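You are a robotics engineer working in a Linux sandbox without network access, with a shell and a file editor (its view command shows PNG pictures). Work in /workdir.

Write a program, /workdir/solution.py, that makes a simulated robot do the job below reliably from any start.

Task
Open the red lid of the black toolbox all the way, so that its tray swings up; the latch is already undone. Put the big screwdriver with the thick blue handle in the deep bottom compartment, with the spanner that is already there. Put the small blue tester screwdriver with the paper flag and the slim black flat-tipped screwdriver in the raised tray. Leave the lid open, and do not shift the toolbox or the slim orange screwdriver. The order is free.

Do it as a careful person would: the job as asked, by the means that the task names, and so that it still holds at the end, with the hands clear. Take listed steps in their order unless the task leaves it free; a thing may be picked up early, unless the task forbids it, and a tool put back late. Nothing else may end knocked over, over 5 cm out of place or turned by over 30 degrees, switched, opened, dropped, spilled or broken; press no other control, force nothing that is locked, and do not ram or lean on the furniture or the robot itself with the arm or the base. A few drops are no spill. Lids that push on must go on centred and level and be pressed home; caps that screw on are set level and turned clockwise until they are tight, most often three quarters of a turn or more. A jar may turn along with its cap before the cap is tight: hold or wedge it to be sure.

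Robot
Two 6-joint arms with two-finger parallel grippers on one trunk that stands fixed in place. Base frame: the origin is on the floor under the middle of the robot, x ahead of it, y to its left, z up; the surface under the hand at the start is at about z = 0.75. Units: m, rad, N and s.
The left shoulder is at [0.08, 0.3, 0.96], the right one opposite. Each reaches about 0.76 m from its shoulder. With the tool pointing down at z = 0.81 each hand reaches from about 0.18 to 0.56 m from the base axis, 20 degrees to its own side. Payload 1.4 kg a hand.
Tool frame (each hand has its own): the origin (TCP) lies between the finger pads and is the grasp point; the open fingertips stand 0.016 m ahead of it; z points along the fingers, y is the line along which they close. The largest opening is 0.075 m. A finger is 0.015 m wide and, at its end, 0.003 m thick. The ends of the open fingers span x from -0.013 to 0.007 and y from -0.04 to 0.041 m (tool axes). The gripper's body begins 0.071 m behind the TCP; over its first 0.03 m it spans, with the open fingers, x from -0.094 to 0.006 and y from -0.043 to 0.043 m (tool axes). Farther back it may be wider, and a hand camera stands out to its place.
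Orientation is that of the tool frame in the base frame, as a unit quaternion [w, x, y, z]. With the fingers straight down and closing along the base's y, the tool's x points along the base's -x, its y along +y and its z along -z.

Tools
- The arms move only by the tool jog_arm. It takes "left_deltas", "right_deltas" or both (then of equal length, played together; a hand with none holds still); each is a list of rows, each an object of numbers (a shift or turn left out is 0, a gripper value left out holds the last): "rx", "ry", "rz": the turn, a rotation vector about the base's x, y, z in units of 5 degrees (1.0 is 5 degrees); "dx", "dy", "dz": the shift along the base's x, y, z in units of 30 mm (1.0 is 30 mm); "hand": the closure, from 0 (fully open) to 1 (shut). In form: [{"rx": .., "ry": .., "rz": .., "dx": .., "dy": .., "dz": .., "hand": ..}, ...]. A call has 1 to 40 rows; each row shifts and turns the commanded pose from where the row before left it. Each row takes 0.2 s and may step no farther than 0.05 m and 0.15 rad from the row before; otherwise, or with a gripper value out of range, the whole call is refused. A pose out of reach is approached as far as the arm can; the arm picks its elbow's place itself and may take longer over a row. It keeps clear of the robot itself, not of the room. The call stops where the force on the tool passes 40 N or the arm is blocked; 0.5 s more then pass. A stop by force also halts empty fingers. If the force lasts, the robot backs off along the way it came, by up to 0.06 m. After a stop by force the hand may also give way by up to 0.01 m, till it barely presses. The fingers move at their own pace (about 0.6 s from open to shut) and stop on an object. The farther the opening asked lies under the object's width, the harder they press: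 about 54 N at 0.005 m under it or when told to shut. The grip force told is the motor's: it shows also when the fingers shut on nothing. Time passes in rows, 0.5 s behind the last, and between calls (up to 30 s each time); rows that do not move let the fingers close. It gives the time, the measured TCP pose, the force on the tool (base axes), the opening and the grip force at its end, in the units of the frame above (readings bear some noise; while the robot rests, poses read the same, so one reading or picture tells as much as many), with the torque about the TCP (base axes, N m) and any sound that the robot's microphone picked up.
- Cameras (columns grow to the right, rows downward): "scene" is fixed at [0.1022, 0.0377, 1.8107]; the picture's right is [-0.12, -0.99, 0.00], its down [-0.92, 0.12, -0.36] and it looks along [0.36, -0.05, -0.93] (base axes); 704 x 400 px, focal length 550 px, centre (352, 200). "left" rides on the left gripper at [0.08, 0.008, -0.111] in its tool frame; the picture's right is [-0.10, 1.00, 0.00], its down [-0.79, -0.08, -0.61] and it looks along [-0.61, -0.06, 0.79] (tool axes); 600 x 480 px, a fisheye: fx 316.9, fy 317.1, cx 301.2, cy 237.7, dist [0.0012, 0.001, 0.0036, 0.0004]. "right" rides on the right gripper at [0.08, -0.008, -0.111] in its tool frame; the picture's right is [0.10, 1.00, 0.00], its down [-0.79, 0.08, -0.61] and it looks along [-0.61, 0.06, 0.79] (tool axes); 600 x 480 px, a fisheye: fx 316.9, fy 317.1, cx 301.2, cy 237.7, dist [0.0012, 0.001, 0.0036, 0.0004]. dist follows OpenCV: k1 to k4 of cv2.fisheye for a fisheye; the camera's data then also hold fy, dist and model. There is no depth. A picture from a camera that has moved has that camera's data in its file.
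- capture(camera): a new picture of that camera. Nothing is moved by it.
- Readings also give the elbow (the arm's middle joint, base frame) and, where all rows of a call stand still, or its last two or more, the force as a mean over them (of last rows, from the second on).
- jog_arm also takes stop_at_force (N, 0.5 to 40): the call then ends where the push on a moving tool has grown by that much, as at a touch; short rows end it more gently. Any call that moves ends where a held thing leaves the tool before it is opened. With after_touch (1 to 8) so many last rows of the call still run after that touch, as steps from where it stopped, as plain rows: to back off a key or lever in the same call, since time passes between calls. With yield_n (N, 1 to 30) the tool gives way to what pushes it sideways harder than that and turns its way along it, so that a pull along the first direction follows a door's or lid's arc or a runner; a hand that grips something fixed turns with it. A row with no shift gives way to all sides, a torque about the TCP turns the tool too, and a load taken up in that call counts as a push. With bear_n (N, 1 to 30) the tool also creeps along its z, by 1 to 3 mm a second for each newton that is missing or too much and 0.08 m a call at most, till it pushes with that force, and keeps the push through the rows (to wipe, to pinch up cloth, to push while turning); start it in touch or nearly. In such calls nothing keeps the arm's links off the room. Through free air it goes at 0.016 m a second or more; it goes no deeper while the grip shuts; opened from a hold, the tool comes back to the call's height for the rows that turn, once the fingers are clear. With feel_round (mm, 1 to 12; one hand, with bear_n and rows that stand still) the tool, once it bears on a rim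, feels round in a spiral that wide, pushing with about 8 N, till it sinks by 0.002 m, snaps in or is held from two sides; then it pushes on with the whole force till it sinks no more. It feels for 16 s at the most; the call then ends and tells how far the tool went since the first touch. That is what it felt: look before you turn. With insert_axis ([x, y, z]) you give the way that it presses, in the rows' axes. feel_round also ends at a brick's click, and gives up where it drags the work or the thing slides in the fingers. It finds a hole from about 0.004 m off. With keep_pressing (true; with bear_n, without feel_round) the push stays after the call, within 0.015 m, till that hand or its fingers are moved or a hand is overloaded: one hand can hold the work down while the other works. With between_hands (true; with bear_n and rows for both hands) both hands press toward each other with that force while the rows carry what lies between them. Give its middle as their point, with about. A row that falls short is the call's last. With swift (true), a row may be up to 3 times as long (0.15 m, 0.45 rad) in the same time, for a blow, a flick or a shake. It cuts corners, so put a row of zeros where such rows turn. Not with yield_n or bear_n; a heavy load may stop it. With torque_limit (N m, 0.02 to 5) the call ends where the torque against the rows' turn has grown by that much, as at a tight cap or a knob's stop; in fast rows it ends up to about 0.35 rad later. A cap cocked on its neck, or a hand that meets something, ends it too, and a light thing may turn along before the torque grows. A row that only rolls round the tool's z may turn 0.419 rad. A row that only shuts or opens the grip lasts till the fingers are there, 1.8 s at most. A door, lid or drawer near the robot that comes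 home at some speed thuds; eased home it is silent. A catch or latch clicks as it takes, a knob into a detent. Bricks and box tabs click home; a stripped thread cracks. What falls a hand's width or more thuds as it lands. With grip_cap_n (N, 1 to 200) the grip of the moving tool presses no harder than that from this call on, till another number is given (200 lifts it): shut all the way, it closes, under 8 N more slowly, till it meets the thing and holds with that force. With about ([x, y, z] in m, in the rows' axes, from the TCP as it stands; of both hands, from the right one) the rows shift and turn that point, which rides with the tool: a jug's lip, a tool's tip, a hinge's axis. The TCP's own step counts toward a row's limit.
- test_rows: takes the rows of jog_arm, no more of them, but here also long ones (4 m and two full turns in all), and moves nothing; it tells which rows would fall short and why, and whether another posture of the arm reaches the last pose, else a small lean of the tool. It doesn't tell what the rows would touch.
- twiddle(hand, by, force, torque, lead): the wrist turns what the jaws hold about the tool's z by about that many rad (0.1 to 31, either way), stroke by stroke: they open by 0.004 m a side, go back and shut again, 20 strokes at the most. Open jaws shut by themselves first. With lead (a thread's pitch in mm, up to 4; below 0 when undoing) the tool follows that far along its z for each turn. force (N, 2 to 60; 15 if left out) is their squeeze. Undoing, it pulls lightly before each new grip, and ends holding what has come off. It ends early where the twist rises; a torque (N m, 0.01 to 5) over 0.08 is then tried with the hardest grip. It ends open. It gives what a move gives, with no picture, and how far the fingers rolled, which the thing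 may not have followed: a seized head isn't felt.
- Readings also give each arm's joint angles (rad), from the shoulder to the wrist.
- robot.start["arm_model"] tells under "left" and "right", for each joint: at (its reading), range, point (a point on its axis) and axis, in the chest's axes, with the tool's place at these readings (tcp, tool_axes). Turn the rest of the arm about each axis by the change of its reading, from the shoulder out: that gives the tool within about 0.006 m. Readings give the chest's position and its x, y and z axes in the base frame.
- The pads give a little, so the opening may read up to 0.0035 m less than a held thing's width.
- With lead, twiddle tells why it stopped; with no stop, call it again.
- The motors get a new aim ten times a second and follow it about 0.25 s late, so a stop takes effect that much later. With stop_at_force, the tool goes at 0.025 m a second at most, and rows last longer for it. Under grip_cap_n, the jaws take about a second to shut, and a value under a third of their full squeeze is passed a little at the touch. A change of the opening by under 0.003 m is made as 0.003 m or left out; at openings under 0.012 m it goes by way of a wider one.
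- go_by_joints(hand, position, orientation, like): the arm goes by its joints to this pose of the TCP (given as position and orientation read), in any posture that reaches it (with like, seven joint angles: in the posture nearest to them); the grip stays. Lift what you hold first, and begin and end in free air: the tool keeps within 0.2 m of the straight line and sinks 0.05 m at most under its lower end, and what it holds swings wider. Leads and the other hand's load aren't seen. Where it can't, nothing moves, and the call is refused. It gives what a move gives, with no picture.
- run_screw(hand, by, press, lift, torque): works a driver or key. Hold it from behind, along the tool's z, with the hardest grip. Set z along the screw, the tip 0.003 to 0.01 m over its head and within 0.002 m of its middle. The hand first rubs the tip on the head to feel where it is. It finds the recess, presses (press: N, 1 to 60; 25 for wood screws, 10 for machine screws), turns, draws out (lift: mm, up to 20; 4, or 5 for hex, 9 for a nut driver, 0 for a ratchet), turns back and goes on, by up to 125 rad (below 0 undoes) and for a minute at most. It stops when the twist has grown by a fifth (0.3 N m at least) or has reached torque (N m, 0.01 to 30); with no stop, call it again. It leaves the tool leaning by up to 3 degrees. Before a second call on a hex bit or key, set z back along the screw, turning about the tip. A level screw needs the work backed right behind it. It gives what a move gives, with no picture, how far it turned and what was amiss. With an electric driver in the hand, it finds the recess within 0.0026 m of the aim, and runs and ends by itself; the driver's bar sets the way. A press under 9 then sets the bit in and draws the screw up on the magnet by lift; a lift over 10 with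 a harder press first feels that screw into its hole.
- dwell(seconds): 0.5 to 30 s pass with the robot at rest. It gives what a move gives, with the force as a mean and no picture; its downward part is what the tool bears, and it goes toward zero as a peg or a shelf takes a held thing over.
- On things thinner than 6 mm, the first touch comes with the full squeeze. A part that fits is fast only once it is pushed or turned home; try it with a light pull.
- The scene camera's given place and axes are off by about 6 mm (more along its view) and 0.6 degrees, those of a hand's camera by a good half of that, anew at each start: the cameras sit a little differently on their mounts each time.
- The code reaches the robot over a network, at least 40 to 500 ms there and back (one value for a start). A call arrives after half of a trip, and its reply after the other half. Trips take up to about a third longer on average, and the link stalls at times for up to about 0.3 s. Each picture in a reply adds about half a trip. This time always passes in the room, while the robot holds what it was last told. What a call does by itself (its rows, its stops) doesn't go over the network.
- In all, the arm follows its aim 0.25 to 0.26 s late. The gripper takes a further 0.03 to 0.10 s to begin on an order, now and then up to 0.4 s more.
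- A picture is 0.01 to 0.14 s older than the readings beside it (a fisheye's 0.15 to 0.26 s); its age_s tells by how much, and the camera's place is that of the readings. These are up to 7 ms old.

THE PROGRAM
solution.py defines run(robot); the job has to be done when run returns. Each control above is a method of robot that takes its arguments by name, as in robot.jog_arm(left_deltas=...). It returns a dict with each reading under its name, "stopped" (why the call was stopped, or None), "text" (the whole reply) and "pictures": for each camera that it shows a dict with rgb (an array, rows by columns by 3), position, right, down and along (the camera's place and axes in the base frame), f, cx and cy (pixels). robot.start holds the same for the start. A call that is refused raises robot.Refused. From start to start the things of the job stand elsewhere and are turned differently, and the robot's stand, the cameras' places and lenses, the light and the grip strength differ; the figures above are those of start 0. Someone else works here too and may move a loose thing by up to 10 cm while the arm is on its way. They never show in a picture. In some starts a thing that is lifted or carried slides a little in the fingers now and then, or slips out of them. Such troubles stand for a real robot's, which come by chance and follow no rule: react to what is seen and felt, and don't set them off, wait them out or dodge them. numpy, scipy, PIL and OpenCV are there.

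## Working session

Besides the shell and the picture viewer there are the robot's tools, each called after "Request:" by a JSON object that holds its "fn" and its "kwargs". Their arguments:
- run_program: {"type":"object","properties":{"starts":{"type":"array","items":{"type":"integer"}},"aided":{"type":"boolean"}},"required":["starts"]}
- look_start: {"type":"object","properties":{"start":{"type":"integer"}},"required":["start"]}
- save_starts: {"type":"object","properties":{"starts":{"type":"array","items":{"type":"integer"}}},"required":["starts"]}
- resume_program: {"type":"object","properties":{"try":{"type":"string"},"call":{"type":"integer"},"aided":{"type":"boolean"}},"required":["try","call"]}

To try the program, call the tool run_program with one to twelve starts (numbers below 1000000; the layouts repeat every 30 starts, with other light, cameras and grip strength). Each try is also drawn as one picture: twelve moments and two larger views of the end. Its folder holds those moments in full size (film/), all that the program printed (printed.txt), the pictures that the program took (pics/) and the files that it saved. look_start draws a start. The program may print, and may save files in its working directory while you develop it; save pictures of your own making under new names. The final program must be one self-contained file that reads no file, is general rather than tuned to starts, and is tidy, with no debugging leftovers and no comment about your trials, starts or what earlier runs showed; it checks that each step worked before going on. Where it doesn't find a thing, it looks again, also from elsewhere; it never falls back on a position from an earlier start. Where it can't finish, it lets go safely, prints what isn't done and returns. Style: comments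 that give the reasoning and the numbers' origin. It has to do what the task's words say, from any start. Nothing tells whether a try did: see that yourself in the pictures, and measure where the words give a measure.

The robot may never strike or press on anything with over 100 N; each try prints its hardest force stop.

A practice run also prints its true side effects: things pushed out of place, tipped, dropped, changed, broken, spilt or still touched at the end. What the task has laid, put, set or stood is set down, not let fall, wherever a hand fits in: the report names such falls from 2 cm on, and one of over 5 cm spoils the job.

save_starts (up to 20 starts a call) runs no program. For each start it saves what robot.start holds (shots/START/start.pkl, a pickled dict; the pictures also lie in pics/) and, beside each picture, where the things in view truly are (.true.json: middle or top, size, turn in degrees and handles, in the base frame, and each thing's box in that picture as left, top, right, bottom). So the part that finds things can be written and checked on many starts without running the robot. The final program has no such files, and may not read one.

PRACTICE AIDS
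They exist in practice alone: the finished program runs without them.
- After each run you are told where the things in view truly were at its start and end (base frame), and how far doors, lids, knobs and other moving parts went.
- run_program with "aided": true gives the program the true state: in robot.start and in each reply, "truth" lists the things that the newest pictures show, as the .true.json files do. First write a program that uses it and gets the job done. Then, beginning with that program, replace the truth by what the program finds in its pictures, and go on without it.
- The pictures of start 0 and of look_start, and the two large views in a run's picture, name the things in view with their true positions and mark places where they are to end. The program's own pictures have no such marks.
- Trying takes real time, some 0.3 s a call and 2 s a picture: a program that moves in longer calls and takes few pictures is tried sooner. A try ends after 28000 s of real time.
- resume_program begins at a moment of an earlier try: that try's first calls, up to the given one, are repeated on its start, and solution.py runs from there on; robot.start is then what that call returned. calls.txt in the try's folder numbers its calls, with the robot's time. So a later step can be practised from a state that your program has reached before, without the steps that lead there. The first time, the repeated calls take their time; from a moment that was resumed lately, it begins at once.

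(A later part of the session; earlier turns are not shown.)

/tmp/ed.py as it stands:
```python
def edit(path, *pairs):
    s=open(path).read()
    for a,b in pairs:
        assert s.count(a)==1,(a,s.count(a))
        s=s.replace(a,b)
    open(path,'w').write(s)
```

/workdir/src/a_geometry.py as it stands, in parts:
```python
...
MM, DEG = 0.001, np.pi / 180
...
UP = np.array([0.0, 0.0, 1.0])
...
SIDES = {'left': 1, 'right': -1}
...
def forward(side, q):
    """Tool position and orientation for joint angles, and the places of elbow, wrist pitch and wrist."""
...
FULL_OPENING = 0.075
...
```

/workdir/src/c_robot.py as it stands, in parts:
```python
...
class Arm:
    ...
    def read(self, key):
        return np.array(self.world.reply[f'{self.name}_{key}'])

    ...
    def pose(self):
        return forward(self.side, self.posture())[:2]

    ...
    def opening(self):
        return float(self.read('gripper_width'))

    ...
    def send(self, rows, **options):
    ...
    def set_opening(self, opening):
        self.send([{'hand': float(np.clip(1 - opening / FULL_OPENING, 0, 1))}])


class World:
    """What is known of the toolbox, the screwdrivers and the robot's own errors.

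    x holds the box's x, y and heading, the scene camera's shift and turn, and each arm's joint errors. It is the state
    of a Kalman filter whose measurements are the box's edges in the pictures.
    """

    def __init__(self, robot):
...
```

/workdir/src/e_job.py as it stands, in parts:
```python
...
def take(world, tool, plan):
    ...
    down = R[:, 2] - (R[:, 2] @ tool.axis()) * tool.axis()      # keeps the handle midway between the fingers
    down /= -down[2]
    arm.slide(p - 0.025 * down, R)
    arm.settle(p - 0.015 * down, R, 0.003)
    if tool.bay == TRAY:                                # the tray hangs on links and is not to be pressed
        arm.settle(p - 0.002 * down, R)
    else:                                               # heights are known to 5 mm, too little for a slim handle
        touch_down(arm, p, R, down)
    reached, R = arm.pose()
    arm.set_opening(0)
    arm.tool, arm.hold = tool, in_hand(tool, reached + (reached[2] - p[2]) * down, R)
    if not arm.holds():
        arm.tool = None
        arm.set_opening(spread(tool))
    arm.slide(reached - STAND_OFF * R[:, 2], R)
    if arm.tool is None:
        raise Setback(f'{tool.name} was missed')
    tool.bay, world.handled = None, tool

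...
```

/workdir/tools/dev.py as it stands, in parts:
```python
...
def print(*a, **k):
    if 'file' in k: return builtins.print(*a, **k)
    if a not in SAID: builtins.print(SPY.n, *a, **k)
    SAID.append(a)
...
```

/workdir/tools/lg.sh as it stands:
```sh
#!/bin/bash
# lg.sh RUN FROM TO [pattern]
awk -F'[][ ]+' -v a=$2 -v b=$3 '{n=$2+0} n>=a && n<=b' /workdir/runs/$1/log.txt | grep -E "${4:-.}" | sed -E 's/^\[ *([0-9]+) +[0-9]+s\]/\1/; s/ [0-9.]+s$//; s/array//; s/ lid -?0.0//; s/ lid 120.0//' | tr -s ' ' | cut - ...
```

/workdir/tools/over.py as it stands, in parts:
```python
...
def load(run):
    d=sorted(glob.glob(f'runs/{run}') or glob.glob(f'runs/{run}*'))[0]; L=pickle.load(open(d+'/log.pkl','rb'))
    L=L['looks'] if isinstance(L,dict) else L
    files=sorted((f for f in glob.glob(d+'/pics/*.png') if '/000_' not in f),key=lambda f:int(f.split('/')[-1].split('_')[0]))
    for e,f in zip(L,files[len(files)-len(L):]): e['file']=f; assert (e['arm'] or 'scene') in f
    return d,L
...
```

Request:
{"fn": "run_program", "kwargs": {"starts": [31,37,48,3,4,5], "aided": true}}

```text
start 31: the program ran to its end; ended at 210 s after 105 calls; force stops 0; side effects: none; picture: runs/022_start31/film.png
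truly, at the start (base frame, m): toolbox lid middle [0.416, -0.1, 0.871], turned to -0.0 degrees (shut 0.0, open 120.0); big cross-head screwdriver middle [0.327, 0.176, 0.76], turned -90.0 degrees; mains tester screwdriver middle [0.395, -0.35, 0.756], turned 0.0 degrees; toolbox tray inside top [0.423, -0.125, 0.834], turned -90.0 degrees; slim flat screwdriver middle [0.543, 0.21, 0.755], turned -88.0 degrees; tester flag label middle [0.413, -0.37, 0.754], turned to 4.0 degrees (shut 0.0, open 170.0); toolbox handle middle [0.445, -0.1, 0.88], turned to -0.0 degrees (shut 0.0, open 90.0); toolbox latch middle [0.339, -0.1, 0.81], turned to 160.0 degrees (shut 0.0, open 160.0); toolbox middle [0.413, -0.1, 0.797], turned -90.0 degrees; slim cross-head screwdriver middle [0.485, -0.5, 0.755], turned 0.0 degrees
truly, at the end (base frame, m): toolbox lid middle [0.551, -0.1, 0.897], turned to 120.0 degrees (shut 0.0, open 120.0); big cross-head screwdriver middle [0.398, -0.095, 0.769], turned -82.0 degrees; toolbox bottom top [0.405, -0.1, 0.754], turned -90.0 degrees; mains tester screwdriver middle [0.515, -0.123, 0.868], turned -95.0 degrees; toolbox tray inside top [0.499, -0.125, 0.862], turned -90.0 degrees; slim flat screwdriver middle [0.498, -0.11, 0.867], turned -96.0 degrees; slim cross-head screwdriver middle [0.485, -0.5, 0.755], turned 0.0 degrees
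truly, parts that move: toolbox lid turns from 0 (shut) to 120 (open) degrees: -0 at the start, -0 to 120 on the way, 120 at the end; tester flag label turns from 0 (shut) to 170 (open) degrees: 4 at the start, 4 to 4.1 on the way, 4.1 at the end; toolbox handle turns from 0 (shut) to 90 (open) degrees: -0 at the start, -0 to -0 on the way, 0 at the end; toolbox latch turns from 0 (shut) to 160 (open) degrees: 160 at the start, 160 to 160 on the way, 160 at the end; toolbox tray turns from 0 (shut) to 120 (open) degrees: 120 at the start, 120 to 120 on the way, 120 at the end; left tray link turns from 0 (shut) to 120 (open) degrees: 120 at the start, 120 to 120 on the way, 120 at the end; right tray link turns from 0 (shut) to 120 (open) degrees: 120 at the start, 120 to 120 on the way, 120 at the end
105 Done: the lid is open and the screwdrivers are in their places.
105 END cpu 38

start 37: the program ran to its end; ended at 299 s after 150 calls; force stops 0; side effects: none; picture: runs/022_start37/film.png
truly, at the start (base frame, m): toolbox lid middle [0.589, -0.195, 0.871], turned to -0.0 degrees (shut 0.0, open 120.0); big cross-head screwdriver middle [0.532, 0.174, 0.76], turned 93.0 degrees; mains tester screwdriver middle [0.54, -0.452, 0.756], turned -171.0 degrees; toolbox tray inside top [0.596, -0.22, 0.834], turned -90.0 degrees; slim flat screwdriver middle [0.67, 0.035, 0.755], turned 29.0 degrees; toolbox latch middle [0.512, -0.195, 0.81], turned to 160.0 degrees (shut 0.0, open 160.0); tester flag label middle [0.519, -0.435, 0.754], turned to 4.0 degrees (shut 0.0, open 170.0); toolbox middle [0.586, -0.195, 0.797], turned -90.0 degrees; toolbox handle middle [0.618, -0.195, 0.88], turned to -0.0 degrees (shut 0.0, open 90.0); slim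 cross-head screwdriver middle [0.658, -0.595, 0.755], turned 0.0 degrees
truly, at the end (base frame, m): toolbox lid middle [0.724, -0.195, 0.897], turned to 120.0 degrees (shut 0.0, open 120.0); big cross-head screwdriver middle [0.559, -0.187, 0.763], turned 85.0 degrees; toolbox bottom top [0.578, -0.195, 0.754], turned -90.0 degrees; mains tester screwdriver middle [0.67, -0.211, 0.868], turned 91.0 degrees; toolbox tray inside top [0.671, -0.22, 0.862], turned -90.0 degrees; slim flat screwdriver middle [0.684, -0.204, 0.867], turned 88.0 degrees
truly, parts that move: toolbox lid turns from 0 (shut) to 120 (open) degrees: -0 at the start, -0 to 120 on the way, 120 at the end; toolbox latch turns from 0 (shut) to 160 (open) degrees: 160 at the start, 160 to 160 on the way, 160 at the end; tester flag label turns from 0 (shut) to 170 (open) degrees: 4 at the start, -12.9 to 4.1 on the way, -12.9 at the end; toolbox handle turns from 0 (shut) to 90 (open) degrees: -0 at the start, -0 to -0 on the way, 0 at the end; toolbox tray turns from 0 (shut) to 120 (open) degrees: 120 at the start, 120 to 120 on the way, 120 at the end; right tray link turns from 0 (shut) to 120 (open) degrees: 120 at the start, 120 to 120 on the way, 120 at the end; left tray link turns from 0 (shut) to 120 (open) degrees: 120 at the start, 120 to 120 on the way, 120 at the end
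75 Setback: the slim black screwdriver was missed.
150 Done: the lid is open and the screwdrivers are in their places.
150 END cpu 55

start 48: the program ran to its end; ended at 212 s after 107 calls; force stops 0; side effects: none; picture: runs/022_start48/film.png
truly, at the start (base frame, m): toolbox lid middle [0.489, -0.225, 0.871], turned to -0.0 degrees (shut 0.0, open 120.0); big cross-head screwdriver middle [0.397, 0.171, 0.76], turned 169.0 degrees; mains tester screwdriver middle [0.444, -0.442, 0.756], turned 0.0 degrees; slim flat screwdriver middle [0.56, 0.074, 0.755], turned 76.0 degrees; toolbox latch middle [0.412, -0.225, 0.81], turned to 160.0 degrees (shut 0.0, open 160.0); toolbox handle middle [0.518, -0.225, 0.88], turned to -0.0 degrees (shut 0.0, open 90.0); toolbox middle [0.486, -0.225, 0.797], turned -90.0 degrees; tester flag label middle [0.462, -0.462, 0.754], turned to 4.0 degrees (shut 0.0, open 170.0); slim cross-head screwdriver middle [0.558, -0.625, 0.755], turned 0.0 degrees; right cable port cover middle [0.75, -0.399, 0.738], turned -90.0 degrees
truly, at the end (base frame, m): toolbox lid middle [0.624, -0.225, 0.897], turned to 120.0 degrees (shut 0.0, open 120.0); big cross-head screwdriver middle [0.466, -0.235, 0.768], turned -82.0 degrees; toolbox bottom top [0.478, -0.225, 0.754], turned -90.0 degrees; mains tester screwdriver middle [0.572, -0.244, 0.868], turned -91.0 degrees; toolbox tray inside top [0.571, -0.25, 0.862], turned -90.0 degrees; slim flat screwdriver middle [0.556, -0.242, 0.867], turned 83.0 degrees; slim cross-head screwdriver middle [0.558, -0.625, 0.755], turned 0.0 degrees
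truly, parts that move: toolbox lid turns from 0 (shut) to 120 (open) degrees: -0 at the start, -0 to 120 on the way, 120 at the end; toolbox latch turns from 0 (shut) to 160 (open) degrees: 160 at the start, 160 to 160 on the way, 160 at the end; toolbox handle turns from 0 (shut) to 90 (open) degrees: -0 at the start, -0 to -0 on the way, 0 at the end; tester flag label turns from 0 (shut) to 170 (open) degrees: 4 at the start, -52.7 to 4.1 on the way, -52.7 at the end; toolbox tray turns from 0 (shut) to 120 (open) degrees: 120 at the start, 120 to 120 on the way, 120 at the end; right tray link turns from 0 (shut) to 120 (open) degrees: 120 at the start, 120 to 120 on the way, 120 at the end; left tray link turns from 0 (shut) to 120 (open) degrees: 120 at the start, 120 to 120 on the way, 120 at the end
107 Done: the lid is open and the screwdrivers are in their places.
107 END cpu 37

start 3: the program ran to its end; ended at 236 s after 116 calls; force stops 0; side effects: none; picture: runs/022_start3/film.png
truly, at the start (base frame, m): toolbox lid middle [0.459, -0.05, 0.871], turned to -0.0 degrees (shut 0.0, open 120.0); big cross-head screwdriver middle [0.37, 0.226, 0.76], turned -90.0 degrees; mains tester screwdriver middle [0.567, -0.282, 0.756], turned 11.0 degrees; toolbox tray inside top [0.466, -0.075, 0.834], turned -90.0 degrees; slim flat screwdriver middle [0.488, 0.252, 0.755], turned 38.0 degrees; slim cross-head screwdriver middle [0.528, -0.45, 0.755], turned 0.0 degrees; tester flag label middle [0.589, -0.298, 0.754], turned to 4.0 degrees (shut 0.0, open 170.0); toolbox latch middle [0.382, -0.05, 0.81], turned to 160.0 degrees (shut 0.0, open 160.0); toolbox handle middle [0.488, -0.05, 0.88], turned to -0.0 degrees (shut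 0.0, open 90.0); toolbox middle [0.456, -0.05, 0.797], turned -90.0 degrees; right cable port cover middle [0.8, -0.399, 0.738], turned -90.0 degrees
truly, at the end (base frame, m): toolbox lid middle [0.594, -0.05, 0.897], turned to 120.0 degrees (shut 0.0, open 120.0); big cross-head screwdriver middle [0.441, -0.052, 0.768], turned -84.0 degrees; toolbox bottom top [0.448, -0.05, 0.754], turned -90.0 degrees; mains tester screwdriver middle [0.529, -0.065, 0.868], turned 90.0 degrees; toolbox tray inside top [0.541, -0.075, 0.862], turned -90.0 degrees; slim flat screwdriver middle [0.542, -0.069, 0.867], turned -91.0 degrees
truly, parts that move: toolbox lid turns from 0 (shut) to 120 (open) degrees: -0 at the start, -0 to 120 on the way, 120 at the end; tester flag label turns from 0 (shut) to 170 (open) degrees: 4 at the start, 3.9 to 4.1 on the way, 3.9 at the end; toolbox latch turns from 0 (shut) to 160 (open) degrees: 160 at the start, 160 to 160 on the way, 160 at the end; toolbox handle turns from 0 (shut) to 90 (open) degrees: -0 at the start, -0 to -0 on the way, 0 at the end; toolbox tray turns from 0 (shut) to 120 (open) degrees: 120 at the start, 120 to 120 on the way, 120 at the end; left tray link turns from 0 (shut) to 120 (open) degrees: 120 at the start, 120 to 120 on the way, 120 at the end; right tray link turns from 0 (shut) to 120 (open) degrees: 120 at the start, 120 to 120 on the way, 120 at the end
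116 Done: the lid is open and the screwdrivers are in their places.
116 END cpu 37

start 4: the program ran to its end; ended at 260 s after 131 calls; force stops 0; side effects: none; picture: runs/022_start4/film.png
truly, at the start (base frame, m): toolbox lid middle [0.539, -0.077, 0.871], turned to -0.0 degrees (shut 0.0, open 120.0); big cross-head screwdriver middle [0.452, 0.332, 0.76], turned -90.0 degrees; mains tester screwdriver middle [0.596, -0.416, 0.756], turned 165.0 degrees; slim flat screwdriver middle [0.636, 0.252, 0.755], turned -18.0 degrees; tester flag label middle [0.583, -0.392, 0.754], turned to 4.0 degrees (shut 0.0, open 170.0); toolbox latch middle [0.462, -0.077, 0.81], turned to 160.0 degrees (shut 0.0, open 160.0); toolbox handle middle [0.568, -0.077, 0.88], turned to -0.0 degrees (shut 0.0, open 90.0); toolbox middle [0.536, -0.077, 0.797], turned -90.0 degrees; slim cross-head screwdriver middle [0.608, -0.477, 0.755], turned 0.0 degrees; right cable port cover middle [0.8, -0.349, 0.738], turned -90.0 degrees
truly, at the end (base frame, m): toolbox lid middle [0.674, -0.077, 0.897], turned to 120.0 degrees (shut 0.0, open 120.0); big cross-head screwdriver middle [0.541, -0.077, 0.773], turned -98.0 degrees; toolbox bottom top [0.528, -0.077, 0.754], turned -90.0 degrees; mains tester screwdriver middle [0.616, -0.103, 0.868], turned -94.0 degrees; toolbox tray inside top [0.621, -0.102, 0.862], turned -90.0 degrees; slim flat screwdriver middle [0.634, -0.086, 0.867], turned -95.0 degrees
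truly, parts that move: toolbox lid turns from 0 (shut) to 120 (open) degrees: -0 at the start, -0 to 120 on the way, 120 at the end; tester flag label turns from 0 (shut) to 170 (open) degrees: 4 at the start, -39.2 to 4 on the way, -39.2 at the end; toolbox latch turns from 0 (shut) to 160 (open) degrees: 160 at the start, 160 to 160 on the way, 160 at the end; toolbox handle turns from 0 (shut) to 90 (open) degrees: -0 at the start, -0 to -0 on the way, 0 at the end; left tray link turns from 0 (shut) to 120 (open) degrees: 120 at the start, 120 to 120 on the way, 120 at the end; toolbox tray turns from 0 (shut) to 120 (open) degrees: 120 at the start, 120 to 120 on the way, 120 at the end; right tray link turns from 0 (shut) to 120 (open) degrees: 120 at the start, 120 to 120 on the way, 120 at the end
131 Done: the lid is open and the screwdrivers are in their places.
131 END cpu 36

start 5: the program ran to its end; ended at 235 s after 113 calls; force stops 0; side effects: none; picture: runs/022_start5/film.png
truly, at the start (base frame, m): toolbox lid middle [0.455, -0.05, 0.871], turned to -0.0 degrees (shut 0.0, open 120.0); big cross-head screwdriver middle [0.366, 0.226, 0.76], turned -90.0 degrees; mains tester screwdriver middle [0.539, -0.399, 0.756], turned 164.0 degrees; toolbox tray inside top [0.462, -0.075, 0.834], turned -90.0 degrees; slim flat screwdriver middle [0.576, 0.219, 0.755], turned -92.0 degrees; tester flag label middle [0.527, -0.374, 0.754], turned to 4.0 degrees (shut 0.0, open 170.0); slim cross-head screwdriver middle [0.524, -0.45, 0.755], turned 0.0 degrees; toolbox latch middle [0.378, -0.05, 0.81], turned to 160.0 degrees (shut 0.0, open 160.0); toolbox handle middle [0.484, -0.05, 0.88], turned to -0.0 degrees (shut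 0.0, open 90.0); toolbox middle [0.452, -0.05, 0.797], turned -90.0 degrees; right cable port cover middle [0.8, -0.399, 0.738], turned -90.0 degrees
truly, at the end (base frame, m): toolbox lid middle [0.59, -0.05, 0.897], turned to 120.0 degrees (shut 0.0, open 120.0); big cross-head screwdriver middle [0.436, -0.049, 0.768], turned -89.0 degrees; toolbox bottom top [0.444, -0.05, 0.754], turned -90.0 degrees; mains tester screwdriver middle [0.55, -0.076, 0.868], turned -93.0 degrees; toolbox tray inside top [0.537, -0.075, 0.862], turned -90.0 degrees; slim flat screwdriver middle [0.529, -0.059, 0.867], turned -86.0 degrees
truly, parts that move: toolbox lid turns from 0 (shut) to 120 (open) degrees: -0 at the start, -0 to 120 on the way, 120 at the end; tester flag label turns from 0 (shut) to 170 (open) degrees: 4 at the start, -65.7 to 4.1 on the way, -65.7 at the end; toolbox latch turns from 0 (shut) to 160 (open) degrees: 160 at the start, 160 to 160 on the way, 160 at the end; toolbox handle turns from 0 (shut) to 90 (open) degrees: -0 at the start, -0 to -0 on the way, 0 at the end; toolbox tray turns from 0 (shut) to 120 (open) degrees: 120 at the start, 120 to 120 on the way, 120 at the end; left tray link turns from 0 (shut) to 120 (open) degrees: 120 at the start, 120 to 120 on the way, 120 at the end; right tray link turns from 0 (shut) to 120 (open) degrees: 120 at the start, 120 to 120 on the way, 120 at the end
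113 Done: the lid is open and the screwdrivers are in their places.
113 END cpu 33
```

```bash
cd /workdir; tools/lg.sh 022_start37 56 100 | grep -v "route\|spot scene" | cut -c1-130 | head -52
```

```text
56 right rows 3 to [-15.9 -34.8 40.1] off [-0.3 -1.3 0.4] [-0. 0.2 -0.2] F [1.7 0.1 1.9] w 23.0
57 opening 33.0 -> 33.1 force 0.3
58 right rows 4 to [-15.6 -45.2 62.9] off [0.3 0.7 1.6] [ 0. 0. -0.2] F [-1. 0.6 -0.9] w 33.1
59 right rows 34 to [-430.8 -442.3 209.9] off [0.9 0.6 2. ] [-0.4 0.2 0.5] F [ 1.4 -4.2 1.1] w 33.1
60 fit scene open=False good 13 share 0.10 box err [165.6 -3.9 -2.6]
60 fit scene open=False good 0 share 0.00 box err [-8. 8.6 0.2]
60 fit scene open=True good 158 share 0.66 box err [-8.2 8.8 0.2]
60 fit scene open=True good 158 share 0.66 box err [-8.2 8.8 0.2]
60 PLAN the slim black screwdriver: left cost 11.3 flips 00 grasp [ 27.9 -21.6 -0.8] table [-193.8 167.3 8.3 -119.2 -0. -0.9]
60 view cost 0.9
61 left rows 35 to [-156.3 47.8 279. ] off [-1.2 -2.5 -3.4] [ 0.5 0.3 -0.3] F [-7.1 10.2 -5.3] w 74.9
62 fit left open=True good 173 share 0.94 box err [-7. 4.7 -0. ] tcp [-160.4 53.9 281. ] moved [-2.8 8.6 5.4] err [ 7.8 -13.7 -2. 
63 opening 30.4 -> 30.0 force 0.1
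64 left rows 13 to [ 27.9 222.2 50.5] off [-1.3 -0.6 -1.2] [-0. 0.2 0. ] F [-4.4 2.4 2.2] w 30.0
65 fit left open=True good 43 share 0.30 box err [-8.5 7.8 0.5] tcp [ 28.8 217.4 47.8] moved [ 2.1 -4.1 -1.5] err [ 4.6 -8. -7.2 3
65 spot left slim black table 0.82 (([671.5, 37.4, 755.2]), 30) err [1.5 2.4 0.2] 0.6
65 sight True tcp moved [-3. 2.4 -4.6] tool moved [ 0.6 -0.4 0. ] err [-3.6 0.7 0.2]
66 left rows 3 to [ 46.3 228. 42.6] off [ 1.4 -0.3 -1.1] [-0.1 -0.1 0. ] F [-0.8 1. 0.8] w 30.0
67 left rows 1 to [ 48.3 224.6 32.6] off [ 1.4 -1.2 -0. ] [-0.1 -0.3 0.2] F [-8.6 6.2 2.6] w 30.0
68 left rows 1 to [ 49.5 222.5 26.6] off [-1. 0.8 -1.8] [-0. 0.2 0. ] F [-7.4 3.4 1.3] w 30.0
69 left rows 1 to [ 50. 221.5 23.6] off [0.3 0.3 0.5] [ 0.2 0.1 -0.1] F [-5.7 3.8 1.5] w 30.0
70 left rows 1 to [ 50.6 220.5 20.6] off [ 2.5 -0.2 3.8] [-0.2 -0.4 0. ] F [-0.1 0. 1.2] w 30.0
71 left rows 1 to [ 51.2 219.5 17.6] off [2. 0.8 6.1] [-0.2 -0.5 -0.1] F [-0.9 1.5 2. ] w 30.0
72 left rows 1 to [ 51.8 218.4 14.6] off [1.3 1.4 8.8] [ 0.1 -0.6 0. ] F [-9.9 5.1 4.4] w 30.0
72 touch [1.9 0.4 5.8]
73 opening 0.0 -> 0.0 force 38.8
74 opening 30.4 -> 30.0 force 0.0
75 left rows 5 to [ 30.1 221.8 56.1] off [1.9 0. 0.2] [-0.1 -0.3 -0.3] F [ 6.7 -2.5 -2. ] w 30.0
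75 SETBACK the slim black screwdriver was missed
76 left rows 31 to [-433.2 820.2 209.9] off [0.9 2.6 3.3] [ 0.5 -0. 0.1] F [1.1 4. 1.4] w 30.0
77 fit scene open=False good 12 share 0.09 box err [162.1 -9.6 -2.6]
77 fit scene open=False good 0 share 0.00 box err [-6.5 3.7 -0.2]
77 fit scene open=True good 160 share 0.66 box err [-6.8 3.7 -0.1]
77 fit scene open=True good 160 share 0.66 box err [-6.8 3.7 -0.1]
77 PLAN the slim black screwdriver: left cost 11.2 flips 00 grasp [ 35.6 -20. -1.6] table [-193.8 167.3 8.3 -119.2 0. -0.9]
78 opening 30.4 -> 30.0 force 0.2
79 left rows 32 to [ 32.4 214.5 47.9] off [-1.9 -1.8 -1.3] [ 0.3 0.1 -0. ] F [-1.5 3.1 0.3] w 30.0
80 fit left open=True good 67 share 0.53 box err [-8.4 7.3 0.1] tcp [ 33.8 207.5 46.1] moved [ 3.4 -5.3 -0.5] err [ 5.5 -2.6 -9.5 
80 spot left slim black table 0.81 (([675.4, 26.6, 755.2]), 21) err [-1.6 2.6 0.2] 0.4
80 sight True tcp moved [-0.9 1.6 -1.6] tool moved [ 0.2 -0.9 0. ] err [0.3 0.3 0.2]
81 left rows 3 to [ 55. 220.7 42.4] off [-1.8 0.8 -1.2] [ 0. 0. -0.2] F [-8.6 3.8 1.4] w 30.0
82 left rows 2 to [ 56.3 217.4 32.4] off [-0.1 0.3 -0.8] [ 0.2 0.1 -0.1] F [-4.4 0.9 0.8] w 30.0
83 left rows 1 to [ 57.1 215.3 26.4] off [ 2.4 -0.2 0.8] [-0.2 -0.4 -0.1] F [0.7 0.4 0.6] w 30.0
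84 left rows 1 to [ 57.5 214.3 23.4] off [0.9 0.3 0.1] [ 0. -0.2 -0. ] F [0.7 0.6 1.6] w 30.0
85 left rows 1 to [ 57.9 213.3 20.4] off [0.7 0.7 2.3] [0.1 0.1 0.1] F [-7.2 3.8 2.2] w 30.0
86 left rows 1 to [ 58.3 212.3 17.4] off [1.4 0.3 5.9] [ 0. -0.3 -0. ] F [-1.7 1.5 2.1] w 30.0
87 left rows 1 to [ 58.7 211.3 14.4] off [3.2 0. 8.3] [-0.4 -0.8 0.1] F [-1.4 0.3 2.9] w 30.0
87 touch [ 3.6 -1. 5.3]
88 opening 0.0 -> 9.0 force 51.7
89 left rows 5 to [ 35.7 213.2 52.8] off [ 0.3 0.9 -0.3] [ 0.1 0.2 -0.1] F [ 7.3 -3.6 -1.3] w 9.0
90 fit left open=True good 53 share 0.40 box err [-5.1 1. -0.4] tcp [ 34. 212.5 51.5] moved [-1.9 -1.7 -1. ] err [ 1.5 -6.1 7.8 2.
90 held off [2.8 2.5 4.3] tilt 2 model 0 yaw 0 w 9.0
```

View /workdir/runs/022_start5/film.png

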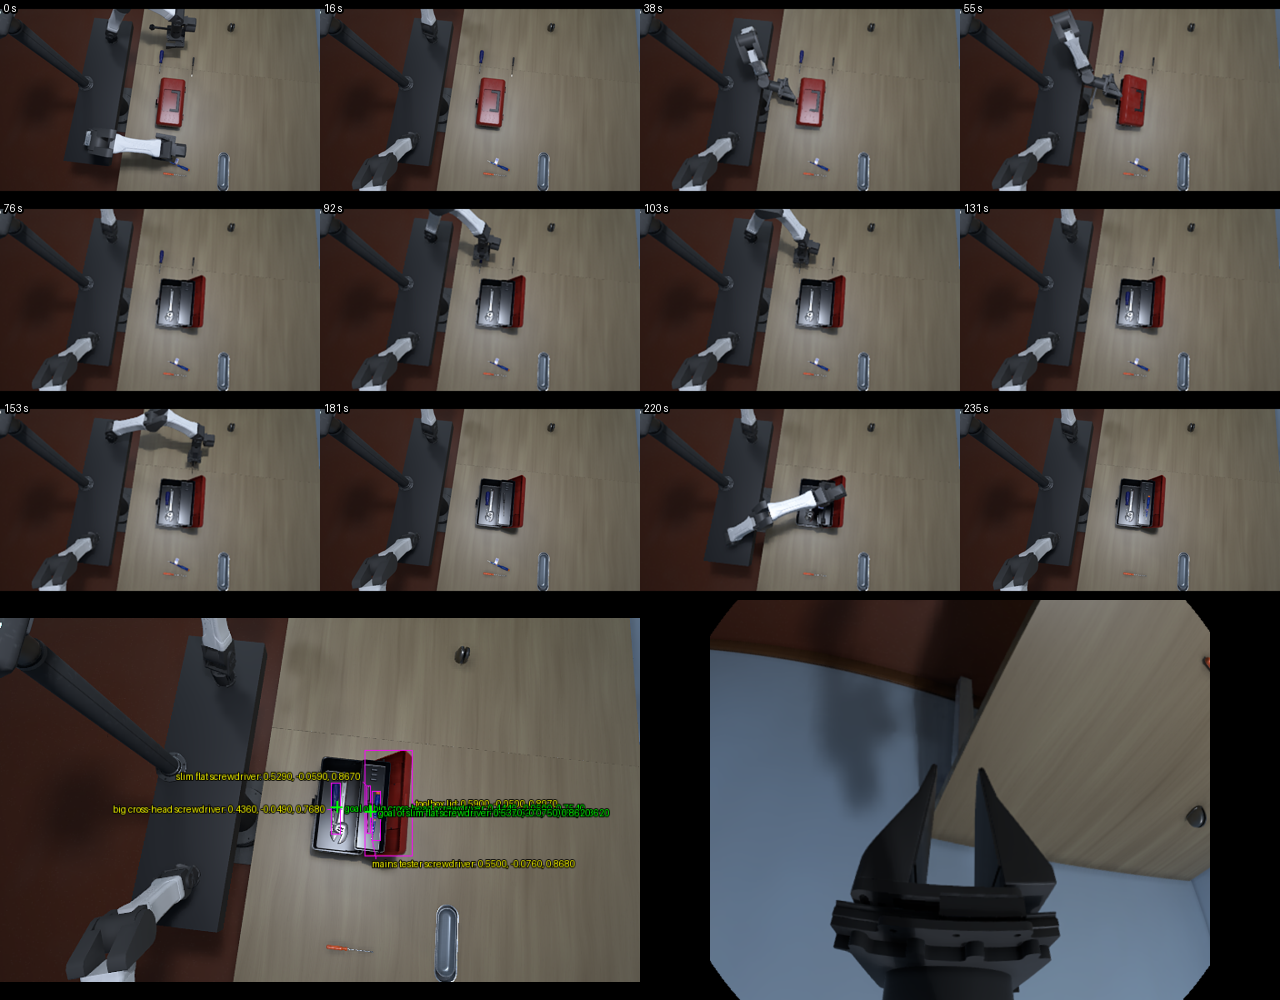

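```bash
cd /workdir; cat > /tmp/s2.py <<'E'
import sys; sys.path.insert(0,'tools')
from over import *
for d in sys.argv[1:]:
    M=pickle.load(open(d+'/log.pkl','rb'))['moves']; o=[]
    for m in M:
        if m['rows'][-1].get('hand')==1 and 'after' in m:
            s=SIDES[m['arm']]; p,R,_=forward(s,m['before']); P,Q,_=forward(s,m['after'])
            o.append(f"{m['n']}: lean {np.arcsin(R[2,1])/DEG:.0f} dz {(P-p)[2]/MM:.1f} w {m['width']/MM:.1f};")
    print(d[5:],*o)
E
OMP_NUM_THREADS=1 python3 /tmp/s2.py runs/022_* runs/017_start2{4,5} runs/016_*; grep -h "PLAN" runs/022_*/log.txt | sed -E 's/.*PLAN the//; s/screwdriver//' | tr -s ' ' | cut -c1-110; grep -h "touch" runs/022_*/log.txt | sed -E 's/.*touch//' | tr -s ' ' | tr '\n' ' '
```

```text
022_start3 50: lean 4 dz -0.1 w 25.9; 75: lean -2 dz -0.0 w 10.5; 105: lean -2 dz -0.1 w 13.5;
022_start31 45: lean -2 dz -0.2 w 25.9; 69: lean -0 dz -0.2 w 10.4; 94: lean 1 dz -0.2 w 13.9;
022_start37 49: lean -25 dz 0.9 w 23.0; 73: lean -21 dz 4.2 w 0.0; 88: lean -20 dz -2.1 w 9.0; 113: lean 2 dz -0.5 w 10.5; 139: lean -6 dz -1.0 w 13.7;
022_start4 55: lean -10 dz -1.4 w 26.3; 86: lean -4 dz -0.1 w 10.4; 120: lean -2 dz -0.4 w 13.7;
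022_start48 50: lean 15 dz -1.9 w 25.3; 72: lean -24 dz -0.6 w 9.0; 96: lean 1 dz -0.4 w 13.9;
022_start5 52: lean -3 dz -0.5 w 26.1; 76: lean 5 dz -1.0 w 9.9; 102: lean 2 dz -1.0 w 13.5;
017_start24 47: lean 0 dz -0.5 w 26.0; 72: lean -21 dz -0.5 w 9.2; 98: lean -2 dz -0.3 w 13.9;
017_start25 60: lean -2 dz -0.3 w 26.4; 85: lean 3 dz -0.5 w 26.2; 113: lean 2 dz 0.5 w 10.6; 138: lean 3 dz -0.7 w 10.6; 164: lean 10 dz -1.1 w 13.4;
016_start19 49: lean 5 dz 0.3 w 26.2; 72: lean -19 dz 0.9 w 23.4; 101: lean 2 dz 0.0 w 10.5; 123: lean -2 dz -0.1 w 10.5; 149: lean 1 dz -0.3 w 13.6;
016_start6 41: lean -27 dz -2.0 w 22.8; 70: lean -0 dz 0.0 w 0.0; 89: lean -0 dz 3.8 w 0.0; 106: lean -1 dz -0.5 w 10.5; 127: lean 18 dz -2.4 w 12.9; 154: lean -2 dz -0.2 w 10.5;
 big blue : left cost 5.5 flips 01 grasp [ 5.4 0.2 -0.6] bottom [-5.1 -0.3 13.5 0.2 4.2 4.3] 4.1s
 slim black : left cost 3.7 flips 01 grasp [38. 1.2 -2.4] tray [ 72.2 -11.1 9. -2.6 2.8 6.4] 3.3s
 blue tester: right cost 2.4 flips 00 grasp [19.4 1.1 0.2] tray [ 75.4 -20.7 8.3 -0.6 2.4 -3.4] 3.9s
 big blue : left cost 5.5 flips 01 grasp [ 7.4 0.2 -0.2] bottom [-5. 5.5 13.5 -0. 4.2 7.2] 4.4s
 slim black : left cost 3.9 flips 01 grasp [39.4 1.9 -1.2] tray [71.6 -6.3 9. -3.3 2.1 6.6] 3.9s
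 blue tester: right cost 2.0 flips 01 grasp [-8.2 1.8 -0.3] tray [ 89.4 -14.2 7.9 1.6 2.7 -0. ] 3.8s
 big blue : right cost 9.7 flips 00 grasp [ 28.5 -23.1 -9.7] bottom [-9.5 17.2 12.7 2. 4.5 -2.4] 4.6s
 slim black : left cost 11.3 flips 00 grasp [ 27.9 -21.6 -0.8] table [-193.8 167.3 8.3 -119.2 -0. -0.9] 7.9s
 slim black : left cost 11.2 flips 00 grasp [ 35.6 -20. -1.6] table [-193.8 167.3 8.3 -119.2 0. -0.9] 6.5s
 slim black : right cost 4.1 flips 10 grasp [-4.4 3.2 -0.2] tray [ 78.8 -13.1 10.4 -2.6 3.9 -25.7] 4.0s
 blue tester: right cost 4.6 flips 10 grasp [13.1 -4.1 -1. ] tray [ 78.3 -23.9 10.8 2.5 4. -26.6] 2.3s
 big blue : left cost 7.1 flips 01 grasp [28.2 -5.9 -4.4] bottom [-4.8 -2.4 12.3 -8.2 4. 14.2] 3.5s
 slim black : left cost 6.6 flips 01 grasp [34. -2.7 -3. ] tray [80.9 -6.9 11.8 -2.8 3.1 37.3] 2.9s
 blue tester: right cost 4.4 flips 11 grasp [29.1 -3.8 -1.1] tray [ 75.4 -28. 9.4 -6.5 4.8 19.2] 2.4s
 big blue : right cost 6.0 flips 11 grasp [21.6 13.3 1.6] bottom [-11.5 1.8 12.8 7.9 1.7 1.7] 5.1s
 slim black : right cost 7.6 flips 00 grasp [ 16.1 -21.9 3.9] tray [ 88.7 -19. 8.3 -2. 0.2 -6. ] 3.5s
 blue tester: right cost 2.1 flips 01 grasp [ 2.9 3.4 -0.2] tray [ 77.9 -16.4 7.8 -2.1 2.9 4.4] 2.8s
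 big blue : left cost 5.2 flips 01 grasp [ 8.8 -3.5 -0.9] bottom [-13. 5.4 13.1 2.9 4.2 2.3] 4.7s
 slim black : left cost 3.9 flips 01 grasp [32.5 4.5 -1.5] tray [77. -0.1 9.8 3.7 1.6 9. ] 4.2s
 blue tester: right cost 2.9 flips 11 grasp [25.4 4. 0.4] tray [ 90.3 -17. 8. -4.2 4.1 6.7] 2.8s
 [-0.2 0.9 -2.7]  [-0. -0.1 -2.4]  [ 0.5 -0. -0.3]  [ 0.4 -0.1 -2.7]  [ 0.6 0.3 -0.4]  [0. 0.3 1.4]  [-0.6 0.7 4.3]  [1.9 0.4 5.8]  [ 3.6 -1. 5.3]  [ 0.9 0.8 -1.3]  [ 0.8 -1.4 -3.1]  [ 0.8 0.7 -2.5]  [ 1.4 0.5 -1.1]  [ 2. -0.3 -1.6]  [-0. 1.7 2.6]  [-2.5 1.8 6.6]  [ 1.5 -0.4 0. ]  [ 0.7 0.2 -1.7]  [ 0.7 -0. -0.3]  [ 0.8 -0.5 -1.7] 
```

```bash
cd /workdir; python3 - <<'E'
exec(open('/tmp/ed.py').read())
edit('src/c_robot.py',
("""        self.send([{'hand': float(np.clip(1 - opening / FULL_OPENING, 0, 1))}])
""","""        self.send([{'hand': float(np.clip(1 - opening / FULL_OPENING, 0, 1))}])

    def close_on(self, thickness):
        \"\"\"The lower finger of a leaning hand rises as it closes. So it closes slowly, and the hand sinks meanwhile.\"\"\"
        openings = np.linspace(self.opening(), thickness + 0.004, 5)
        sink = (openings[0] - openings[-1]) / 2 * abs(self.pose()[1][2, 1])
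        self.aim = self.aim[0] - sink * UP, self.aim[1]
        self.send([{'dz': -sink / 4 / 0.03, 'hand': 1 - opening / FULL_OPENING} for opening in openings[1:].tolist()])
        self.set_opening(0)
"""))
edit('src/e_job.py',("""    reached, R = arm.pose()
    arm.set_opening(0)
""","""    arm.close_on(tool.thickness)
    reached, R = arm.pose()
"""))
E
tools/build.sh dev; python3 -c "
import pickle;L=pickle.load(open('tools/L.pkl','rb'));print(L[0]['tester flag label'],L[0]['mains tester screwdriver'])"
```

```text
{'name': 'tester flag label', 'centre': [0.446, -0.289, 0.754], 'moves': 'turns', 'axis': [-0.57, -0.82, -0.04], 'pivot': [0.472, -0.287, 0.756], 'now': 4.0, 'shut_open': [0.0, 170.0], 'box': [-52, 246, -43, 268]} {'name': 'mains tester screwdriver', 'centre': [0.473, -0.285, 0.756], 'size': [0.137, 0.015, 0.013], 'yaw': -125.0, 'tilt': 2, 'foot_top_z': [0.746, 0.765], 'box': [-62, 251, -19, 285]}
```

Request:
{"fn": "run_program", "kwargs": {"starts": [8,9,10,11,13,14], "aided": false}}

```text
start 8: the program ran to its end; ended at 269 s after 118 calls; force stops 0; side effects: none; picture: runs/023_start8/film.png
truly, at the start (base frame, m): toolbox lid middle [0.539, -0.037, 0.871], turned to -0.0 degrees (shut 0.0, open 120.0); big cross-head screwdriver middle [0.471, 0.254, 0.76], turned 156.0 degrees; mains tester screwdriver middle [0.628, -0.273, 0.756], turned 55.0 degrees; toolbox tray inside top [0.546, -0.062, 0.834], turned -90.0 degrees; slim flat screwdriver middle [0.551, 0.154, 0.755], turned -31.0 degrees; slim cross-head screwdriver middle [0.608, -0.437, 0.755], turned 0.0 degrees; toolbox latch middle [0.462, -0.037, 0.81], turned to 160.0 degrees (shut 0.0, open 160.0); tester flag label middle [0.655, -0.269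, 0.754], turned to 4.0 degrees (shut 0.0, open 170.0); toolbox handle middle [0.568, -0.037, 0.88], turned to -0.0 degrees (shut 0.0, open 90.0); toolbox middle [0.536, -0.037, 0.797], turned -90.0 degrees; right cable port cover middle [0.8, -0.349, 0.738], turned -90.0 degrees
truly, at the end (base frame, m): toolbox lid middle [0.674, -0.037, 0.897], turned to 120.0 degrees (shut 0.0, open 120.0); big cross-head screwdriver middle [0.576, -0.01, 0.768], turned 73.0 degrees; toolbox bottom top [0.528, -0.037, 0.754], turned -90.0 degrees; mains tester screwdriver middle [0.638, -0.056, 0.868], turned 88.0 degrees; toolbox tray inside top [0.621, -0.062, 0.862], turned -90.0 degrees; slim flat screwdriver middle [0.622, -0.058, 0.866], turned -90.0 degrees
truly, parts that move: toolbox lid turns from 0 (shut) to 120 (open) degrees: -0 at the start, -0 to 120 on the way, 120 at the end; toolbox latch turns from 0 (shut) to 160 (open) degrees: 160 at the start, 160 to 160 on the way, 160 at the end; tester flag label turns from 0 (shut) to 170 (open) degrees: 4 at the start, -43.8 to 4.1 on the way, -43.8 at the end; toolbox handle turns from 0 (shut) to 90 (open) degrees: -0 at the start, -0 to -0 on the way, 0 at the end; left tray link turns from 0 (shut) to 120 (open) degrees: 120 at the start, 120 to 120 on the way, 120 at the end; toolbox tray turns from 0 (shut) to 120 (open) degrees: 120 at the start, 120 to 120 on the way, 120 at the end; right tray link turns from 0 (shut) to 120 (open) degrees: 120 at the start, 120 to 120 on the way, 120 at the end
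118 Done: the lid is open and the screwdrivers are in their places.
118 END cpu 37

start 9: the program ran to its end; ended at 231 s after 116 calls; force stops 0; side effects: none; picture: runs/023_start9/film.png
truly, at the start (base frame, m): toolbox lid middle [0.484, 0.0, 0.871], turned to -0.0 degrees (shut 0.0, open 120.0); big cross-head screwdriver middle [0.395, 0.276, 0.76], turned -90.0 degrees; mains tester screwdriver middle [0.53, -0.246, 0.756], turned 138.0 degrees; toolbox tray inside top [0.491, -0.025, 0.834], turned -90.0 degrees; slim flat screwdriver middle [0.654, 0.312, 0.755], turned 61.0 degrees; tester flag label middle [0.529, -0.219, 0.754], turned to 4.0 degrees (shut 0.0, open 170.0); slim cross-head screwdriver middle [0.553, -0.4, 0.755], turned 0.0 degrees; toolbox latch middle [0.407, 0.0, 0.81], turned to 160.0 degrees (shut 0.0, open 160.0); toolbox handle middle [0.513, 0.0, 0.88], turned to -0.0 degrees (shut 0.0, open 90.0); toolbox middle [0.481, 0.0, 0.797], turned -90.0 degrees
truly, at the end (base frame, m): toolbox lid middle [0.619, 0.0, 0.897], turned to 120.0 degrees (shut 0.0, open 120.0); big cross-head screwdriver middle [0.468, 0.0, 0.768], turned -85.0 degrees; toolbox bottom top [0.473, 0.0, 0.754], turned -90.0 degrees; mains tester screwdriver middle [0.56, -0.018, 0.873], turned 100.0 degrees; toolbox tray inside top [0.566, -0.025, 0.862], turned -90.0 degrees; slim flat screwdriver middle [0.551, -0.008, 0.867], turned -94.0 degrees
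truly, parts that move: toolbox lid turns from 0 (shut) to 120 (open) degrees: -0 at the start, -0 to 120 on the way, 120 at the end; tester flag label turns from 0 (shut) to 170 (open) degrees: 4 at the start, 4 to 4.1 on the way, 4 at the end; toolbox latch turns from 0 (shut) to 160 (open) degrees: 160 at the start, 160 to 160 on the way, 160 at the end; toolbox handle turns from 0 (shut) to 90 (open) degrees: -0 at the start, -0 to -0 on the way, 0 at the end; left tray link turns from 0 (shut) to 120 (open) degrees: 120 at the start, 120 to 120 on the way, 120 at the end; toolbox tray turns from 0 (shut) to 120 (open) degrees: 120 at the start, 120 to 120 on the way, 120 at the end; right tray link turns from 0 (shut) to 120 (open) degrees: 120 at the start, 120 to 120 on the way, 120 at the end
116 Done: the lid is open and the screwdrivers are in their places.
116 END cpu 38

start 10: the program ran to its end; ended at 217 s after 95 calls; force stops 0; side effects: none; picture: runs/023_start10/film.png
truly, at the start (base frame, m): toolbox lid middle [0.539, 0.044, 0.871], turned to -0.0 degrees (shut 0.0, open 120.0); big cross-head screwdriver middle [0.477, 0.302, 0.76], turned -43.0 degrees; mains tester screwdriver middle [0.584, -0.22, 0.756], turned -42.0 degrees; toolbox tray inside top [0.546, 0.019, 0.834], turned -90.0 degrees; slim flat screwdriver middle [0.613, 0.21, 0.755], turned 175.0 degrees; tester flag label middle [0.585, -0.247, 0.754], turned to 4.0 degrees (shut 0.0, open 170.0); slim cross-head screwdriver middle [0.608, -0.356, 0.755], turned 0.0 degrees; toolbox latch middle [0.462, 0.044, 0.81], turned to 160.0 degrees (shut 0.0, open 160.0); toolbox handle middle [0.568, 0.044, 0.88], turned to -0.0 degrees (shut 0.0,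 open 90.0); toolbox middle [0.536, 0.044, 0.797], turned -90.0 degrees; right cable port cover middle [0.8, -0.399, 0.738], turned -90.0 degrees
truly, at the end (base frame, m): toolbox lid middle [0.674, 0.044, 0.897], turned to 120.0 degrees (shut 0.0, open 120.0); big cross-head screwdriver middle [0.513, 0.048, 0.768], turned -85.0 degrees; toolbox bottom top [0.528, 0.044, 0.754], turned -90.0 degrees; mains tester screwdriver middle [0.622, 0.014, 0.868], turned 112.0 degrees; toolbox tray inside top [0.621, 0.019, 0.862], turned -90.0 degrees; slim flat screwdriver middle [0.613, 0.21, 0.755], turned 175.0 degrees
truly, parts that move: toolbox lid turns from 0 (shut) to 120 (open) degrees: -0 at the start, -0 to 120 on the way, 120 at the end; tester flag label turns from 0 (shut) to 170 (open) degrees: 4 at the start, 3.3 to 4.1 on the way, 3.3 at the end; toolbox latch turns from 0 (shut) to 160 (open) degrees: 160 at the start, 160 to 160 on the way, 160 at the end; toolbox handle turns from 0 (shut) to 90 (open) degrees: -0 at the start, -0 to -0 on the way, 0 at the end; toolbox tray turns from 0 (shut) to 120 (open) degrees: 120 at the start, 120 to 120 on the way, 120 at the end; left tray link turns from 0 (shut) to 120 (open) degrees: 120 at the start, 120 to 120 on the way, 120 at the end; right tray link turns from 0 (shut) to 120 (open) degrees: 120 at the start, 120 to 120 on the way, 120 at the end
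63 Setback: no way was found to carry the slim black screwdriver.
95 Not done: the slim black screwdriver was not seen in its place.
95 END cpu 57

start 11: the program ran to its end; ended at 223 s after 111 calls; force stops 0; side effects: none; picture: runs/023_start11/film.png
truly, at the start (base frame, m): toolbox lid middle [0.53, -0.05, 0.871], turned to -0.0 degrees (shut 0.0, open 120.0); big cross-head screwdriver middle [0.441, 0.226, 0.76], turned -90.0 degrees; mains tester screwdriver middle [0.549, -0.359, 0.756], turned -135.0 degrees; toolbox tray inside top [0.537, -0.075, 0.834], turned -90.0 degrees; slim flat screwdriver middle [0.641, 0.292, 0.755], turned 86.0 degrees; tester flag label middle [0.522, -0.357, 0.754], turned to 4.0 degrees (shut 0.0, open 170.0); toolbox latch middle [0.453, -0.05, 0.81], turned to 160.0 degrees (shut 0.0, open 160.0); slim cross-head screwdriver middle [0.599, -0.45, 0.755], turned 0.0 degrees; toolbox handle middle [0.559, -0.05, 0.88], turned to -0.0 degrees (shut 0.0, open 90.0); toolbox middle [0.527, -0.05, 0.797], turned -90.0 degrees
truly, at the end (base frame, m): toolbox lid middle [0.665, -0.05, 0.897], turned to 120.0 degrees (shut 0.0, open 120.0); big cross-head screwdriver middle [0.505, -0.05, 0.768], turned -84.0 degrees; toolbox bottom top [0.519, -0.05, 0.754], turned -90.0 degrees; mains tester screwdriver middle [0.607, -0.06, 0.874], turned 94.0 degrees; toolbox tray inside top [0.612, -0.075, 0.862], turned -90.0 degrees; slim flat screwdriver middle [0.604, -0.052, 0.867], turned -99.0 degrees
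truly, parts that move: toolbox lid turns from 0 (shut) to 120 (open) degrees: -0 at the start, -0 to 120 on the way, 120 at the end; tester flag label turns from 0 (shut) to 170 (open) degrees: 4 at the start, 4 to 4.1 on the way, 4.1 at the end; toolbox latch turns from 0 (shut) to 160 (open) degrees: 160 at the start, 160 to 160 on the way, 160 at the end; toolbox handle turns from 0 (shut) to 90 (open) degrees: -0 at the start, -0 to -0 on the way, 0 at the end; toolbox tray turns from 0 (shut) to 120 (open) degrees: 120 at the start, 120 to 120 on the way, 120 at the end; left tray link turns from 0 (shut) to 120 (open) degrees: 120 at the start, 120 to 120 on the way, 120 at the end; right tray link turns from 0 (shut) to 120 (open) degrees: 120 at the start, 120 to 120 on the way, 120 at the end
111 Done: the lid is open and the screwdrivers are in their places.
111 END cpu 38

start 13: the program ran to its end; ended at 235 s after 97 calls; force stops 0; side effects: none; picture: runs/023_start13/film.png
truly, at the start (base frame, m): toolbox lid middle [0.573, -0.05, 0.871], turned to -0.0 degrees (shut 0.0, open 120.0); big cross-head screwdriver middle [0.426, 0.161, 0.76], turned -90.0 degrees; mains tester screwdriver middle [0.458, -0.334, 0.756], turned 163.0 degrees; slim flat screwdriver middle [0.564, 0.206, 0.755], turned 118.0 degrees; tester flag label middle [0.446, -0.309, 0.754], turned to 4.0 degrees (shut 0.0, open 170.0); toolbox latch middle [0.496, -0.05, 0.81], turned to 160.0 degrees (shut 0.0, open 160.0); slim cross-head screwdriver middle [0.642, -0.45, 0.755], turned 0.0 degrees; toolbox middle [0.57, -0.05, 0.797], turned -90.0 degrees; toolbox handle middle [0.602, -0.05, 0.88], turned to -0.0 degrees (shut 0.0, open 90.0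); right cable port cover middle [0.75, -0.399, 0.738], turned -90.0 degrees
truly, at the end (base frame, m): toolbox lid middle [0.708, -0.05, 0.897], turned to 120.0 degrees (shut 0.0, open 120.0); big cross-head screwdriver middle [0.566, -0.032, 0.773], turned -110.0 degrees; toolbox bottom top [0.562, -0.05, 0.754], turned -90.0 degrees; mains tester screwdriver middle [0.652, -0.073, 0.868], turned 96.0 degrees; toolbox tray inside top [0.655, -0.075, 0.862], turned -90.0 degrees; slim flat screwdriver middle [0.564, 0.206, 0.755], turned 118.0 degrees
truly, parts that move: toolbox lid turns from 0 (shut) to 120 (open) degrees: -0 at the start, -0 to 120 on the way, 120 at the end; tester flag label turns from 0 (shut) to 170 (open) degrees: 4 at the start, 3.9 to 4.1 on the way, 3.9 at the end; toolbox latch turns from 0 (shut) to 160 (open) degrees: 160 at the start, 160 to 160 on the way, 160 at the end; toolbox handle turns from 0 (shut) to 90 (open) degrees: -0 at the start, -0 to -0 on the way, 0 at the end; toolbox tray turns from 0 (shut) to 120 (open) degrees: 120 at the start, 120 to 120 on the way, 120 at the end; left tray link turns from 0 (shut) to 120 (open) degrees: 120 at the start, 120 to 120 on the way, 120 at the end; right tray link turns from 0 (shut) to 120 (open) degrees: 120 at the start, 120 to 120 on the way, 120 at the end
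66 Setback: no way was found to carry the slim black screwdriver.
97 Not done: the slim black screwdriver was not seen in its place.
97 END cpu 71

start 14: the program ran to its end; ended at 230 s after 112 calls; force stops 0; side effects: none; picture: runs/023_start14/film.png
truly, at the start (base frame, m): toolbox lid middle [0.539, 0.029, 0.871], turned to -0.0 degrees (shut 0.0, open 120.0); big cross-head screwdriver middle [0.516, 0.237, 0.76], turned 168.0 degrees; mains tester screwdriver middle [0.611, -0.263, 0.756], turned 41.0 degrees; toolbox tray inside top [0.546, 0.004, 0.834], turned -90.0 degrees; slim flat screwdriver middle [0.568, 0.35, 0.755], turned 117.0 degrees; slim cross-head screwdriver middle [0.608, -0.371, 0.755], turned 0.0 degrees; tester flag label middle [0.638, -0.267, 0.754], turned to 4.0 degrees (shut 0.0, open 170.0); toolbox latch middle [0.462, 0.029, 0.81], turned to 160.0 degrees (shut 0.0, open 160.0); toolbox handle middle [0.568, 0.029, 0.88], turned to -0.0 degrees (shut 0.0, open 90.0); toolbox middle [0.536, 0.029, 0.797], turned -90.0 degrees; right cable port cover middle [0.8, -0.399, 0.738], turned -90.0 degrees
truly, at the end (base frame, m): toolbox lid middle [0.674, 0.029, 0.897], turned to 120.0 degrees (shut 0.0, open 120.0); big cross-head screwdriver middle [0.539, 0.039, 0.773], turned 91.0 degrees; toolbox bottom top [0.528, 0.029, 0.754], turned -90.0 degrees; mains tester screwdriver middle [0.619, -0.002, 0.873], turned 92.0 degrees; toolbox tray inside top [0.621, 0.004, 0.862], turned -90.0 degrees; slim flat screwdriver middle [0.608, 0.009, 0.867], turned -102.0 degrees
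truly, parts that move: toolbox lid turns from 0 (shut) to 120 (open) degrees: -0 at the start, -0 to 120 on the way, 120 at the end; tester flag label turns from 0 (shut) to 170 (open) degrees: 4 at the start, 4 to 4.1 on the way, 4 at the end; toolbox latch turns from 0 (shut) to 160 (open) degrees: 160 at the start, 160 to 160 on the way, 160 at the end; toolbox handle turns from 0 (shut) to 90 (open) degrees: -0 at the start, -0 to -0 on the way, 0 at the end; left tray link turns from 0 (shut) to 120 (open) degrees: 120 at the start, 120 to 120 on the way, 120 at the end; toolbox tray turns from 0 (shut) to 120 (open) degrees: 120 at the start, 120 to 120 on the way, 120 at the end; right tray link turns from 0 (shut) to 120 (open) degrees: 120 at the start, 120 to 120 on the way, 120 at the end
112 Done: the lid is open and the screwdrivers are in their places.
112 END cpu 35
```

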